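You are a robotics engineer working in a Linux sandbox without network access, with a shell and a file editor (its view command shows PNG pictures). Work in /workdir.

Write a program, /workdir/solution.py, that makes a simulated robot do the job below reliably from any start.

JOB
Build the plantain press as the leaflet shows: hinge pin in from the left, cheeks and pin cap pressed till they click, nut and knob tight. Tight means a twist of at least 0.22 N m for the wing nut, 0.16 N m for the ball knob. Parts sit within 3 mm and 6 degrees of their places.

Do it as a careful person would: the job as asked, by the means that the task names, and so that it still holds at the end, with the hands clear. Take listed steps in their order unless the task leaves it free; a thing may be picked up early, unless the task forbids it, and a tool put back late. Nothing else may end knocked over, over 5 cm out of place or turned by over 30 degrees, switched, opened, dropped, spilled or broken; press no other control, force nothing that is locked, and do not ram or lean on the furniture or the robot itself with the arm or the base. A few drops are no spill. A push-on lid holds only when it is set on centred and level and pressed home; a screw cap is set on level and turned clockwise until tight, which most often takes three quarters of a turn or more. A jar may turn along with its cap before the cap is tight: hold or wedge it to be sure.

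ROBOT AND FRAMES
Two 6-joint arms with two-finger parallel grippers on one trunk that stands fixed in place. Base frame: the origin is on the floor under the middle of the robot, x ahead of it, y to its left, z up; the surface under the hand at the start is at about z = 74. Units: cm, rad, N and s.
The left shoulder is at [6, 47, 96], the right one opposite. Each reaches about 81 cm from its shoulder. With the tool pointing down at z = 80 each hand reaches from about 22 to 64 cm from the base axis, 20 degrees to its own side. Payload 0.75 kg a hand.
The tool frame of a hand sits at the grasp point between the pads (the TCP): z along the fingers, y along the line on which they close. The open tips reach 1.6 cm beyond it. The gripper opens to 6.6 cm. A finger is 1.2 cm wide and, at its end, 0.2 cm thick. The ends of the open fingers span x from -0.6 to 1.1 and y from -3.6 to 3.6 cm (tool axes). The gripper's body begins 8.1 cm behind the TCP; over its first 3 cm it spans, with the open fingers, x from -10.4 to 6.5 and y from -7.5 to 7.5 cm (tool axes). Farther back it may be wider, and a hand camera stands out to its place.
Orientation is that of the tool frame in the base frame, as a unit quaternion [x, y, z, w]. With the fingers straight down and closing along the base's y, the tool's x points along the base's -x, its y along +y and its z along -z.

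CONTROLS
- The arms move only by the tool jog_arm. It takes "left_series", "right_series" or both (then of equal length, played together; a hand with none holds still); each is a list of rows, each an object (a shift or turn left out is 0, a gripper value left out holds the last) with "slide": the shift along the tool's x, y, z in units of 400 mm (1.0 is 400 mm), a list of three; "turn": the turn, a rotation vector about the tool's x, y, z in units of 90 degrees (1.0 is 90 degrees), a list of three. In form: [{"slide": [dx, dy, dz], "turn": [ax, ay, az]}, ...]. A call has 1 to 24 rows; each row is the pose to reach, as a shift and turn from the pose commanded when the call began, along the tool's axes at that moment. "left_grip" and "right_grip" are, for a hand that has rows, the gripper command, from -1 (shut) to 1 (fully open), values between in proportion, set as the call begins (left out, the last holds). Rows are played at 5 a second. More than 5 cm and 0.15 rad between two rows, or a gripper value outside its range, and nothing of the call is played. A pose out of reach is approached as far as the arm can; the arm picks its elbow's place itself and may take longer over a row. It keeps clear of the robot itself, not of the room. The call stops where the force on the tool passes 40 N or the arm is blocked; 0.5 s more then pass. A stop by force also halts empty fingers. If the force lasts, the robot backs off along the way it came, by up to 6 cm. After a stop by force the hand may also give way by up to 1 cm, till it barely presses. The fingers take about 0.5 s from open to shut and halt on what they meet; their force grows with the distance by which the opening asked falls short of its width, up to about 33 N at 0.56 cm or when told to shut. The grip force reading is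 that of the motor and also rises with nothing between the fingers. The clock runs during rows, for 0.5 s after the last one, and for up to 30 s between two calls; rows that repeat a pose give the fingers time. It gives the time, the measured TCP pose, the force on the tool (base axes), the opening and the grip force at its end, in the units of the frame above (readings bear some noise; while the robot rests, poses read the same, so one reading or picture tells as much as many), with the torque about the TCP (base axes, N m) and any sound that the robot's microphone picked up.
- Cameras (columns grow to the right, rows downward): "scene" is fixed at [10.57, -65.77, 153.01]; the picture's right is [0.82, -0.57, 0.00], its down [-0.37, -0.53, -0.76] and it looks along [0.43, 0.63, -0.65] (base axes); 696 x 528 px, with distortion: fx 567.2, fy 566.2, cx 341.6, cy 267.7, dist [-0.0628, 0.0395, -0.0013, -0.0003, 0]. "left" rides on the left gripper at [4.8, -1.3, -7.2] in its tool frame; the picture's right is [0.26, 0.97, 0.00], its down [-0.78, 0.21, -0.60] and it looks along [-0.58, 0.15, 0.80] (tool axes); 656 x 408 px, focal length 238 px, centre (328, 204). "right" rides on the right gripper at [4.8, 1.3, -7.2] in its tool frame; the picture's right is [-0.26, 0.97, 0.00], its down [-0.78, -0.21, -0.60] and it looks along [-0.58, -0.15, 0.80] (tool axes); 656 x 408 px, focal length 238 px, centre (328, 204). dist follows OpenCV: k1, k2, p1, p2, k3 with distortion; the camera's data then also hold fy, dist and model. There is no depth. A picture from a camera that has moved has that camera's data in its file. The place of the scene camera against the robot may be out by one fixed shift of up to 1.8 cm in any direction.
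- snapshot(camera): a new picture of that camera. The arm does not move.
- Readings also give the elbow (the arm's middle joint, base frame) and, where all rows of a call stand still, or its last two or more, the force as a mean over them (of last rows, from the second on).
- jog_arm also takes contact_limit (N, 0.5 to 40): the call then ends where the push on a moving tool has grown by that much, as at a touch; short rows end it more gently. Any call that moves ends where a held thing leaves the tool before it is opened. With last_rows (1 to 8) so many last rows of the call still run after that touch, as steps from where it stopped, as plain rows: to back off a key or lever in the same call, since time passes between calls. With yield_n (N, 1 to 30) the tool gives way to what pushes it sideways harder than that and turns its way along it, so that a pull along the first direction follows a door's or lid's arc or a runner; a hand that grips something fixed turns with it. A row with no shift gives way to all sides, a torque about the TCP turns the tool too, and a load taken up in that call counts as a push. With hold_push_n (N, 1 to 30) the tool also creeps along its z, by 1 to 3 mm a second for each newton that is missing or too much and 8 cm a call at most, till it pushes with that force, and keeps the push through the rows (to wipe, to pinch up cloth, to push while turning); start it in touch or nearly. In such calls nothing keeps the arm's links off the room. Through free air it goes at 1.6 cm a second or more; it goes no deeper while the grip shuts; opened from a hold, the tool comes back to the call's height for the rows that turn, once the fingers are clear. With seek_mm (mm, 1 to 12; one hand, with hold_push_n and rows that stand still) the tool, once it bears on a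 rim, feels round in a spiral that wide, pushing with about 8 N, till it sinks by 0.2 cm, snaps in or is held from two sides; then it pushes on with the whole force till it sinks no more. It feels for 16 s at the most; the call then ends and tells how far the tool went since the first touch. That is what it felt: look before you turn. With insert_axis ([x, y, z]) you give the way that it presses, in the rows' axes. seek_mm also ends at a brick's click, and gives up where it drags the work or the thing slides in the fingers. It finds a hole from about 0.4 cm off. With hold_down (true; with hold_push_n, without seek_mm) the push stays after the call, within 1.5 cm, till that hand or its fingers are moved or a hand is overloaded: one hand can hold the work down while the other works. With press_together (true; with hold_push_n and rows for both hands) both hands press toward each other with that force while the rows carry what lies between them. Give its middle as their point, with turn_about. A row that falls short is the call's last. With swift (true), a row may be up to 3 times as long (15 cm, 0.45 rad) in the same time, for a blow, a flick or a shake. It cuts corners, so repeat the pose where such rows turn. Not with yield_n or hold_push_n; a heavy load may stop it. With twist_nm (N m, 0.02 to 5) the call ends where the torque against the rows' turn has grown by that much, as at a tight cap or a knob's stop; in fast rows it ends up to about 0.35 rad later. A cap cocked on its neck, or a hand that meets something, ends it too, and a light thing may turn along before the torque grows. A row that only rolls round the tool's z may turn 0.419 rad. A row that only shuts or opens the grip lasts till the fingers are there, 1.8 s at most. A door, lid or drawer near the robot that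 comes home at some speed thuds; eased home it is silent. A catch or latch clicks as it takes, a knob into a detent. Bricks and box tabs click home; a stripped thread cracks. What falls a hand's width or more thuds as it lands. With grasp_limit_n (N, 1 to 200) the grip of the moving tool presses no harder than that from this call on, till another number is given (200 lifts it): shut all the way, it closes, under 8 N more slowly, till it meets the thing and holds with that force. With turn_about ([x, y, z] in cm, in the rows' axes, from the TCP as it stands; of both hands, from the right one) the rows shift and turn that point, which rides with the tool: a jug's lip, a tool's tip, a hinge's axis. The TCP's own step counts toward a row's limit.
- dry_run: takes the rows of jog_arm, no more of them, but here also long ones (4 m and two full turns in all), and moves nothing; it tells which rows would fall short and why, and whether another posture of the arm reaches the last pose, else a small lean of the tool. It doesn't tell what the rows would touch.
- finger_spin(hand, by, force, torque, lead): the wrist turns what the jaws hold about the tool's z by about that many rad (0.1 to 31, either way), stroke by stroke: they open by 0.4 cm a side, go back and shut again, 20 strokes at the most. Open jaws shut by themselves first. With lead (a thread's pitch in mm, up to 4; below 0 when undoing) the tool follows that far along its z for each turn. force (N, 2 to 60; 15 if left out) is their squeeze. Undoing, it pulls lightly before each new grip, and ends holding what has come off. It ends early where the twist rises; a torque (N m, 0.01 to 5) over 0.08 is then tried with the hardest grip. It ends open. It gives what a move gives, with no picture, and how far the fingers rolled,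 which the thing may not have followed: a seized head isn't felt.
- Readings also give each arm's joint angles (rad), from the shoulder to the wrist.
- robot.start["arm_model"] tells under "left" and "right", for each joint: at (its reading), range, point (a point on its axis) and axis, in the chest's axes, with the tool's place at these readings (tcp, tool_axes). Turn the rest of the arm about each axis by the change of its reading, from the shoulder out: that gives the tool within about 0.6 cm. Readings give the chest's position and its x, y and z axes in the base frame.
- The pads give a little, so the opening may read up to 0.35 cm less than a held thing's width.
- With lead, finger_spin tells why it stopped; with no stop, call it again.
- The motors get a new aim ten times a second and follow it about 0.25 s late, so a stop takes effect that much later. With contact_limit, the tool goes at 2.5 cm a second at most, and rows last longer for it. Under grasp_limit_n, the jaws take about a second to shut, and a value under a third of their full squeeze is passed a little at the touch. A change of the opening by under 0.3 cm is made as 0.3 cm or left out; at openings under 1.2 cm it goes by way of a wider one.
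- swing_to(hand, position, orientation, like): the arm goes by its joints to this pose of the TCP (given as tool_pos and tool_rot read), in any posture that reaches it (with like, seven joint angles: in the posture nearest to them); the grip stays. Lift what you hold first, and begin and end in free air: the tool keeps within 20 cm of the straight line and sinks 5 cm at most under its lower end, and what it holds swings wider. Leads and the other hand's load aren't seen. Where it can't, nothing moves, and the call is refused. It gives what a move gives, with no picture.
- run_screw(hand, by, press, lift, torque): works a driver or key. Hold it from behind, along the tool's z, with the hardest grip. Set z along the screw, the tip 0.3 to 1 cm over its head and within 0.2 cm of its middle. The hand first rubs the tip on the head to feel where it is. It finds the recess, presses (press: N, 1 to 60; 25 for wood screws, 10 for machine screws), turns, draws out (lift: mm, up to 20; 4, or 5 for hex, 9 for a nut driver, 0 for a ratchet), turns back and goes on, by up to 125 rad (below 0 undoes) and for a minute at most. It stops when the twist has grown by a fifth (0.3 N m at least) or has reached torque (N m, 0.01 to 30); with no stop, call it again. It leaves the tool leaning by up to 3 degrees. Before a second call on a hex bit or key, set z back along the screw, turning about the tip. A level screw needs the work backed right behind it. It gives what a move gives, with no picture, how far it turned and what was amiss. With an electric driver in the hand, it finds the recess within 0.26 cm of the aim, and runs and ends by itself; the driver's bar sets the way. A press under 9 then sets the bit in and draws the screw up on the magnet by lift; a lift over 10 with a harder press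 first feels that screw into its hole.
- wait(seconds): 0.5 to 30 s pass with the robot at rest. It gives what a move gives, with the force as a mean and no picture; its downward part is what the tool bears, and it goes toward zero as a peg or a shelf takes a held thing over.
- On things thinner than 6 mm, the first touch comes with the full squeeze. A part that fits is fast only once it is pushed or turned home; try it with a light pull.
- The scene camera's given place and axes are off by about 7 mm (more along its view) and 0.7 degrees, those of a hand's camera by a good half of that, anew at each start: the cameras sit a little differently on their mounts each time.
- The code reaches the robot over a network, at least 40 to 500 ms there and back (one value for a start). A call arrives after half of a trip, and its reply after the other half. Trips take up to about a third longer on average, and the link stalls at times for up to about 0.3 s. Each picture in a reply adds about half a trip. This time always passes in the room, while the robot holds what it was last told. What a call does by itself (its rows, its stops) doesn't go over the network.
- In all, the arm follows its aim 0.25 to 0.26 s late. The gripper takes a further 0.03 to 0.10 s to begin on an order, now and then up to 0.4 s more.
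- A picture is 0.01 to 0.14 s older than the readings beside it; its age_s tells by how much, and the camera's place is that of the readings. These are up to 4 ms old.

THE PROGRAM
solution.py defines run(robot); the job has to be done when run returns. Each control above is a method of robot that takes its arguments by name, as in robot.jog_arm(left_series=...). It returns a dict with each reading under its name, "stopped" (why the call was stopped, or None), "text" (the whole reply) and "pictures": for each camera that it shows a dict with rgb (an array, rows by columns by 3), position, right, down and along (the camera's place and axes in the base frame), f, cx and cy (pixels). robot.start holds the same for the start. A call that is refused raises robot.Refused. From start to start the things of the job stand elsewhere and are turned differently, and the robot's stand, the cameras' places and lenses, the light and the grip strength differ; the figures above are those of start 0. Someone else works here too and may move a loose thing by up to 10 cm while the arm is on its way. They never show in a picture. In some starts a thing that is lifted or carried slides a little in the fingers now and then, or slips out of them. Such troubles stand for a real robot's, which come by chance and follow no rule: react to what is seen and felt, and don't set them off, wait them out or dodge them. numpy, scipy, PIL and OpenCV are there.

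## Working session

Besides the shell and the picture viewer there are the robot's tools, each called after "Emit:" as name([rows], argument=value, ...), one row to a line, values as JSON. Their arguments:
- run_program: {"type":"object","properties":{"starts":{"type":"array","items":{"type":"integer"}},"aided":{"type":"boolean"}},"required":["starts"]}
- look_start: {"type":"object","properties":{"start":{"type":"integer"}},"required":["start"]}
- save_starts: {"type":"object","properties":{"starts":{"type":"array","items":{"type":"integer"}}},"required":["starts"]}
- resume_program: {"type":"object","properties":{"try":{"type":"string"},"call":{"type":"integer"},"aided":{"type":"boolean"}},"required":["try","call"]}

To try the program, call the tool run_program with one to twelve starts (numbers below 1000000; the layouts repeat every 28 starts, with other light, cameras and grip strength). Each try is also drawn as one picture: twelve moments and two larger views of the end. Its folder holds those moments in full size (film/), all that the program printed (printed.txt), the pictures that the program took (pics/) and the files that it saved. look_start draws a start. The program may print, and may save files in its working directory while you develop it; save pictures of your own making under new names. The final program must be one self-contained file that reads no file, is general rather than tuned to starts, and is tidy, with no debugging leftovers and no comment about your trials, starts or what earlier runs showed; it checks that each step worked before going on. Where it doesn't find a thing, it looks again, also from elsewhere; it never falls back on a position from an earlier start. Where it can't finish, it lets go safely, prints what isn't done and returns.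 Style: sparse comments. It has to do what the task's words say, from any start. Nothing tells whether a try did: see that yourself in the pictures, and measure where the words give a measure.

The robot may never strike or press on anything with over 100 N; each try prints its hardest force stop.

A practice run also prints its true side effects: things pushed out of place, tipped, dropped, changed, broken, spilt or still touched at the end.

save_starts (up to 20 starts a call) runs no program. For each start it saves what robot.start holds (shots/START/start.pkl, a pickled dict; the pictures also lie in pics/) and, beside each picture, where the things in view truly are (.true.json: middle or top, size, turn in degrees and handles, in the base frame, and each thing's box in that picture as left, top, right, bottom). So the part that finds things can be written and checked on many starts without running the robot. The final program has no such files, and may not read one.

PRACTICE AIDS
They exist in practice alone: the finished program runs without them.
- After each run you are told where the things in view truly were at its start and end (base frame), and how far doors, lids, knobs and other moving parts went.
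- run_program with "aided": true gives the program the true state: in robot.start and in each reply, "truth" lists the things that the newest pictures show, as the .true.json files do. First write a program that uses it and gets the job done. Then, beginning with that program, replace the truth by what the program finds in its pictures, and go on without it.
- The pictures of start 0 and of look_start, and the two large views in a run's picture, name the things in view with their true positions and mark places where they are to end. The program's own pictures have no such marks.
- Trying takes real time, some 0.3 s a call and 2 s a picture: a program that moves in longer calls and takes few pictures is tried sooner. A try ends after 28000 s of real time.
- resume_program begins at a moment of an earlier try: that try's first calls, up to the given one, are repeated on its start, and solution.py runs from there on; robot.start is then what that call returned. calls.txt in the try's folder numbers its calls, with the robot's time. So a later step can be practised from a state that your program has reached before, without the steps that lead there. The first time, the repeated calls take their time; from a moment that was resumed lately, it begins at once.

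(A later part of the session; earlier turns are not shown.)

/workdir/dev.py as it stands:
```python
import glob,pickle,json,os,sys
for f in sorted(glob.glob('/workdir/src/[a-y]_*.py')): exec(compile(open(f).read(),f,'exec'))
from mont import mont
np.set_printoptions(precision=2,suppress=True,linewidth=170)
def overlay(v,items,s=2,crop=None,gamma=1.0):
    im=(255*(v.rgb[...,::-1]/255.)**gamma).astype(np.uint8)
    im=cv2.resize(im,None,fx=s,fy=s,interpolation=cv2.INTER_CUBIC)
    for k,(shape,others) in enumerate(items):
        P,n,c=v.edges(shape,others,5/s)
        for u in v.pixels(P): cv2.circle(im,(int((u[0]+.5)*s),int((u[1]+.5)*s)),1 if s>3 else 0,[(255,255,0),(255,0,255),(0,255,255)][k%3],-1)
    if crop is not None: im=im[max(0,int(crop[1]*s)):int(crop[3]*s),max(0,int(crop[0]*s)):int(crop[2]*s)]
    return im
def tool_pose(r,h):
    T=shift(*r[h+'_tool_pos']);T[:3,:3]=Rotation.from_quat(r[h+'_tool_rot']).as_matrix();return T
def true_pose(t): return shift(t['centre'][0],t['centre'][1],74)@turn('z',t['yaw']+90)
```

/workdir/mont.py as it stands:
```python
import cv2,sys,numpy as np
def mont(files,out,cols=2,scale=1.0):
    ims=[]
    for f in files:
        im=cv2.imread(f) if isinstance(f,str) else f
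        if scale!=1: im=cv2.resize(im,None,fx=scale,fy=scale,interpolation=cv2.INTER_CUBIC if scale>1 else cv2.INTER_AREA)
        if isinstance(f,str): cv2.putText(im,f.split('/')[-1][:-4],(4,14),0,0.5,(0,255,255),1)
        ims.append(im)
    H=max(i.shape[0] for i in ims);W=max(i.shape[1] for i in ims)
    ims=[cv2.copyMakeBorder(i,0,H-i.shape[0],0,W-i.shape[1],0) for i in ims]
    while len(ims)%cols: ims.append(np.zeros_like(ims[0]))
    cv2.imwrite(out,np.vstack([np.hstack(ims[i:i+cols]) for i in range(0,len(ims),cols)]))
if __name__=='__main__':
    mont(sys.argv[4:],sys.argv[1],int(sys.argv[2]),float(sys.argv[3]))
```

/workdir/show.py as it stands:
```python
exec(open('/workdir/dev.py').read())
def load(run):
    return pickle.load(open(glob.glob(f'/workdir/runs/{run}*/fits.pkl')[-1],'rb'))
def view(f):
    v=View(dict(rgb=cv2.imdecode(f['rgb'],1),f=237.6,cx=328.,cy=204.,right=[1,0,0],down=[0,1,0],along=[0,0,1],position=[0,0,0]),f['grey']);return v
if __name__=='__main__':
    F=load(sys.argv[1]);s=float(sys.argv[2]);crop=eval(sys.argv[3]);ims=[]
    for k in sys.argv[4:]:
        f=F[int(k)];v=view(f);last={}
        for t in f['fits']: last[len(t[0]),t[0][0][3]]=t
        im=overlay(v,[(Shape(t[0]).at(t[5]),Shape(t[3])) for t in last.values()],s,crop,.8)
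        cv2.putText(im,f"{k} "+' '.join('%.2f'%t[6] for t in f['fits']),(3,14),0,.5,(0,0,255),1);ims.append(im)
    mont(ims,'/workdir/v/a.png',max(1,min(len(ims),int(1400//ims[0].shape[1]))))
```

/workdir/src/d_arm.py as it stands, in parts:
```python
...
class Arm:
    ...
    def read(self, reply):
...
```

```bash
cd /workdir; ls runs | tail -16; ls runs/056_start33 runs/056_start33/film | head -70; cat lt.py
```

```text
053_start23
053_start24
054_start24
055_start13
056_start16
056_start25
056_start26
056_start27
056_start28
056_start29
056_start30
056_start31
056_start32
056_start33
056_start34
056_start35
runs/056_start33:
calls.txt
ck_cup.pkl
ck_drawing_the_base_near.pkl
ck_finding_the_things.pkl
ck_got_cup.pkl
ck_got_left_cheek.pkl
ck_got_punch.pkl
ck_got_right_cheek.pkl
ck_got_stop.pkl
ck_in_cup.pkl
ck_in_left_cheek.pkl
ck_in_right_cheek.pkl
ck_in_stop.pkl
ck_left_cheek.pkl
ck_right_cheek.pkl
ck_stop.pkl
ck_trouble_cup_0.pkl
ck_trouble_punch_0.pkl
ck_trouble_punch_1.pkl
ck_trouble_punch_2.pkl
ck_trouble_punch_3.pkl
ck_trouble_punch_4.pkl
film
film.png
fits.pkl
log.pkl
notes.txt
pics
printed.txt
solution.py

runs/056_start33/film:
00_0s.png
01_27s.png
02_55s.png
03_86s.png
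04_113s.png
05_146s.png
06_186s.png
07_232s.png
08_291s.png
09_384s.png
10_477s.png
11_583s.png
exec(open('/workdir/show.py').read().split("if __name__")[0])
import time
VERB=False
def note(*a):
    if VERB: print('   ',*a)
def scene(run,k,F=None):
    F=F or load(run);f=F[k]
    _,d,arms=pickle.load(open(glob.glob(f'/workdir/runs/{run}*/ck_*.pkl')[0],'rb'))
    S=Job.__new__(Job);S.__dict__.update(d);S.left,S.right=Arm.__new__(Arm),Arm.__new__(Arm)
    for a,d in zip((S.left,S.right),arms): a.__dict__.update(d);a.held=None
    S.state=f['state'].copy();S.left.fix,S.right.fix=S.state[:9],S.state[9:18];S.sits=dict(f['sits']);S.home=set()
    a=getattr(S,f['side']);a.q=f['q'];a.width=f['width'];a.mount=f['mount'];a.held=f['held'];a.in_hand=f['in_hand']
    o=S.other(a);o.q=o.zero*0+np.array([0,-1,1,0,0,0.])
    return S,a,view(f)
if __name__=='__main__':
  for run,k,parts in eval(sys.argv[1]):
    for part in parts:
        S,a,v=scene(run,k);h,T=S.sits.pop(part);S.look(a,h,v);T=S.pose(h)@T
        t=time.time();sh,P=S.scan(a,v,part,T[:3,3]);
        d=None if P is None else inv(T)@P
        print(run,k,part,'%.2f'%sh,None if P is None else (d[:3,3],round(angle(d))),'%.1fs'%(time.time()-t),flush=True)
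```

View /workdir/start0/pics/000_scene.png

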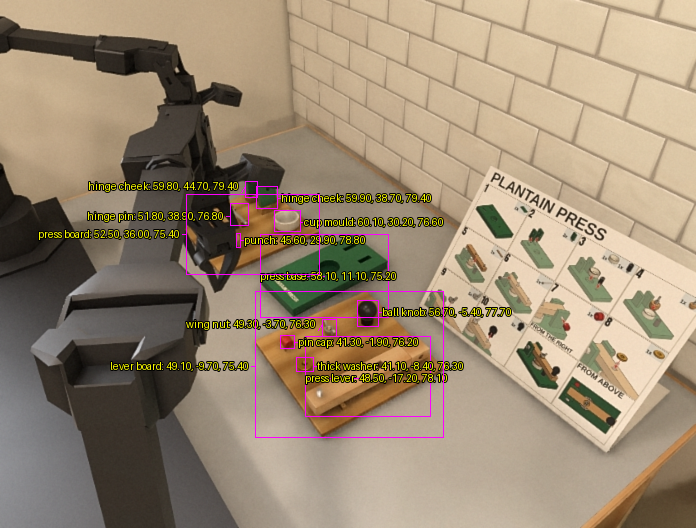

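```bash
cd /workdir; cat sub.py; cat show.py | head -50; python3 - <<'E'
import pickle,numpy as np
np.set_printoptions(precision=3,suppress=True,linewidth=160)
s=pickle.load(open('shots/0/start.pkl','rb'))
for side in ('left','right'):
    m=s['arm_model'][side]
    for k in m: print(side,k,np.array(m[k]).tolist())
E
cat runs/056_start35/printed.txt | tail -30 | cut -c1-260
```

```text
def sub(f,*pairs):
    s=open('/workdir/'+f).read()
    for a,b in zip(pairs[::2],pairs[1::2]):
        assert s.count(a)==1,(f,a,s.count(a))
        s=s.replace(a,b)
    open('/workdir/'+f,'w').write(s)
def between_(f,a,b,new):
    s=open('/workdir/'+f).read();i=s.index(a);j=s.index(b,i) if b else len(s)
    open('/workdir/'+f,'w').write(s[:i]+new+s[j:])
exec(open('/workdir/dev.py').read())
def load(run):
    return pickle.load(open(glob.glob(f'/workdir/runs/{run}*/fits.pkl')[-1],'rb'))
def view(f):
    v=View(dict(rgb=cv2.imdecode(f['rgb'],1),f=237.6,cx=328.,cy=204.,right=[1,0,0],down=[0,1,0],along=[0,0,1],position=[0,0,0]),f['grey']);return v
if __name__=='__main__':
    F=load(sys.argv[1]);s=float(sys.argv[2]);crop=eval(sys.argv[3]);ims=[]
    for k in sys.argv[4:]:
        f=F[int(k)];v=view(f);last={}
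        for t in f['fits']: last[len(t[0]),t[0][0][3]]=t
        im=overlay(v,[(Shape(t[0]).at(t[5]),Shape(t[3])) for t in last.values()],s,crop,.8)
        cv2.putText(im,f"{k} "+' '.join('%.2f'%t[6] for t in f['fits']),(3,14),0,.5,(0,0,255),1);ims.append(im)
    mont(ims,'/workdir/v/a.png',max(1,min(len(ims),int(1400//ims[0].shape[1]))))
left at [0.5784, 0.14382, 0.0, 1.57411, -0.00017, 1.44548, 0.57544]
left range [[-3.05433, 3.05433], [-1.81514, 1.22173], [0.0, 0.0], [0.03491, 3.10669], [-3.05433, 3.05433], [-1.8326, 2.19911], [-3.05433, 3.05433]]
left point [[6.0, 47.0, -4.8], [6.0, 47.0, 0.0], [6.0, 47.0, 0.0], [14.53, 41.43, 28.84], [31.1, 30.61, 25.91], [39.38, 25.2, 24.44], [39.19, 25.33, 13.97]]
left axis [[0.0, 0.0, -1.0], [0.5467, 0.8373, 0.0], [0.0, 0.0, 0.0], [0.5467, 0.8373, 0.0], [-0.8283, 0.5408, 0.1466], [0.5468, 0.8373, 0.0001], [0.0181, -0.012, 0.9998]]
left slides [False, False, False, False, False, False, False]
left tcp [39.03, 25.44, 4.47]
left tool_axes [[-0.9998, 0.0021, 0.0174], [0.0023, 0.9999, 0.0119], [-0.0173, 0.012, -0.9998]]
right at [1.06343, 0.32917, 0.0, 1.18386, 0.00052, 1.65161, 1.05767]
right range [[-3.05433, 3.05433], [-1.81514, 1.22173], [0.0, 0.0], [0.03491, 3.10669], [-3.05433, 3.05433], [-1.8326, 2.19911], [-3.05433, 3.05433]]
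right point [[6.0, -47.0, -4.81], [6.0, -47.0, 0.0], [6.0, -47.0, 0.0], [13.45, -33.6, 26.47], [23.15, -16.15, 27.62], [28.0, -7.42, 28.2], [27.88, -7.63, 17.72]]
right axis [[0.0, 0.0, 1.0], [-0.874, 0.4859, 0.0], [0.0, 0.0, 0.0], [-0.874, 0.4859, 0.0], [0.4851, 0.8726, 0.0577], [-0.874, 0.4859, 0.0005], [-0.0116, -0.0199, -0.9997]]
right slides [False, False, False, False, False, False, False]
right tcp [27.78, -7.82, 8.23]
right tool_axes [[-0.9999, -0.0049, 0.0109], [-0.0051, 0.9998, -0.0199], [-0.0108, -0.0199, -0.9997]]
[125 197s v37]  ROBOT jog_arm ['stopped in row 7 (left hand): the held thing left the tool']
Trouble: the cup has left the fingers
[136 215s v39] locate cup 0 1.04 1.04 [67.32 28.85 75.29 -0.28 -0.41 17.61]
[298 485s v90]  ROBOT jog_arm ['stopped in row 6 (left hand): the held thing left the tool']
Trouble: the pin has left the fingers
[308 503s v92] locate pin 0 0.63 0.41 [ 55.23  44.84  74.75   3.77  -2.73 -73.97]
[311 507s v93] locate pin 1 0.46 0.41 [ 55.23  44.84  74.75   3.77  -2.73 -73.97]
[314 513s v94] locate pin 2 0.32 0.41 [ 55.23  44.84  74.75   3.77  -2.73 -73.97]
[317 519s v95] locate pin 3 0.38 0.41 [ 55.23  44.84  74.75   3.77  -2.73 -73.97]
[322 530s v97] locate pin 4 0.84 0.77 [  50.77   47.11   74.59   -0.59   -7.32 -170.29]
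[336 559s v100]  ROBOT jog_arm ['left hand out of reach, approached as far as the arm can: row 4 (row 4: joint 6 at its end (1 is at the shoulder); short by 0.4 cm and 0.035 rad)']
[337 560s v100]  ROBOT jog_arm ['left hand out of reach, approached as far as the arm can: row 1 (row 1: joint 6 at its end (1 is at the shoulder); short by 0.5 cm and 0.07 rad)']
[339 564s v101]  ROBOT jog_arm ['left hand out of reach, approached as far as the arm can: row 12 (row 12: the arm is stretched; short by 1.3 cm and 0.122 rad)']
[342 573s v102]  ROBOT jog_arm ['left hand out of reach, approached as far as the arm can: row 15 (row 15: the arm is stretched; short by 1.2 cm and 0.105 rad)']
[347 591s v103]  ROBOT jog_arm ['left hand out of reach, approached as far as the arm can: row 13 (row 13: the arm is stretched; short by 0.6 cm and 0.052 rad)']
[350 602s v103]  ROBOT jog_arm ['left hand out of reach, approached as far as the arm can: row 9 (row 9: joint 6 at its end (1 is at the shoulder); short by 0.4 cm and 0.052 rad)']
[356 632s v103]  ROBOT jog_arm ['left hand out of reach, approached as far as the arm can: row 22 (row 22: joint 6 at its end (1 is at the shoulder); short by 0.5 cm and 0.017 rad)']
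[362 662s v103]  ROBOT jog_arm ['left hand out of reach, approached as far as the arm can: row 22 (row 22: joint 6 at its end (1 is at the shoulder); short by 0.5 cm and 0.017 rad)']
Trouble: the base is not to be seen
Trouble: the left hand cannot reach [45.  9. 82.]
[449 831s v122]  ROBOT jog_arm ['stopped in row 4 (left hand): the force on the tool passed its limit at 40 N (the readings are from after the stop)']
[451 833s v122]  ROBOT jog_arm ['stopped in row 4 (left hand): the force on the tool passed its limit at 40 N (the readings are from after the stop)']
Trouble: the pin is not in its place
[514 927s v136]  ROBOT jog_arm ['heard: pop', 'stopped in row 4 (left hand): the held thing left the tool']
Trouble: the pin has left the fingers
[515 928s v136] GAVE UP pin
```

```bash
cd /workdir; cp -r src src_bak056; python3 - <<'E'
exec(open('/workdir/dev.py').read())
import pickle,glob
# joint ranges used in good runs, and planning costs
lo=np.full((2,6),9.);hi=-lo
for f in glob.glob('runs/056_start*/log.pkl'):
    if '33' in f or '35' in f: continue
    for e in pickle.load(open(f,'rb')):
        k=e['side']=='right';a=e['aims']
        lo[int(k)]=np.minimum(lo[int(k)],a.min(0));hi[int(k)]=np.maximum(hi[int(k)],a.max(0))
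print(lo.round(2),hi.round(2),sep='\n')
E
grep -h "] grip" runs/05[36]_start*/notes.txt | sed 's/^[^]]*] grip //' | awk '{n=NF; s=$(n-1)+$n; p=$1; if (n==5) p=$1" "$2; if (s>m[p]) {m[p]=s; l[p]=$0}} END {for (p in m) print l[p]}'; cat dev.py | head -30
```

```text
[[-0.83 -0.22  0.66 -0.99  0.14 -2.37]
 [ 0.27 -0.23  0.67 -0.89  0.08 -2.84]]
[[1.15 1.1  2.17 2.25 1.74 2.68]
 [1.3  1.15 2.13 2.67 1.73 1.65]]
cap 20 1.68 2.19
nut 40 6.38 4.93
washer 24 0.86 27.16
left cheek 16 0.18 0.49
punch 44 185.79 0.36
pin 20 4.27 5.65
knob 28 0.26 0.02
cup 40 1.89 4.52
lever 0 8.73 3.66
right cheek 16 0.16 0.68
stop 0 0.02 0.01
import glob,pickle,json,os,sys
for f in sorted(glob.glob('/workdir/src/[a-y]_*.py')): exec(compile(open(f).read(),f,'exec'))
from mont import mont
np.set_printoptions(precision=2,suppress=True,linewidth=170)
def overlay(v,items,s=2,crop=None,gamma=1.0):
    im=(255*(v.rgb[...,::-1]/255.)**gamma).astype(np.uint8)
    im=cv2.resize(im,None,fx=s,fy=s,interpolation=cv2.INTER_CUBIC)
    for k,(shape,others) in enumerate(items):
        P,n,c=v.edges(shape,others,5/s)
        for u in v.pixels(P): cv2.circle(im,(int((u[0]+.5)*s),int((u[1]+.5)*s)),1 if s>3 else 0,[(255,255,0),(255,0,255),(0,255,255)][k%3],-1)
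    if crop is not None: im=im[max(0,int(crop[1]*s)):int(crop[3]*s),max(0,int(crop[0]*s)):int(crop[2]*s)]
    return im
def tool_pose(r,h):
    T=shift(*r[h+'_tool_pos']);T[:3,:3]=Rotation.from_quat(r[h+'_tool_rot']).as_matrix();return T
def true_pose(t): return shift(t['centre'][0],t['centre'][1],74)@turn('z',t['yaw']+90)
```

```bash
cd /workdir; python3 - <<'E'
import pickle,numpy as np,cv2
ims=[]
for st in (0,3,7,12):
    s=pickle.load(open(f'shots/{st}/start.pkl','rb'));p=s['pictures']['scene'];im=p['rgb'][...,::-1].copy()
    R=np.array([p['right'],p['down'],p['along']])
    for x in (20,27,35,43,51):
        for y in range(-60,71,10):
            c=R@(np.array([x,y,74.])-p['position']);u=p['f']*c[:2]/c[2]+[p['cx'],p['cy']]
            cv2.circle(im,tuple(int(v) for v in u),3,(0,0,255) if abs(y)<=40 else (255,0,0),-1)
    ims.append(im)
cv2.imwrite('v/a.png',np.vstack([np.hstack(ims[:2]),np.hstack(ims[2:])]))
E
```

```text
(no output)
```

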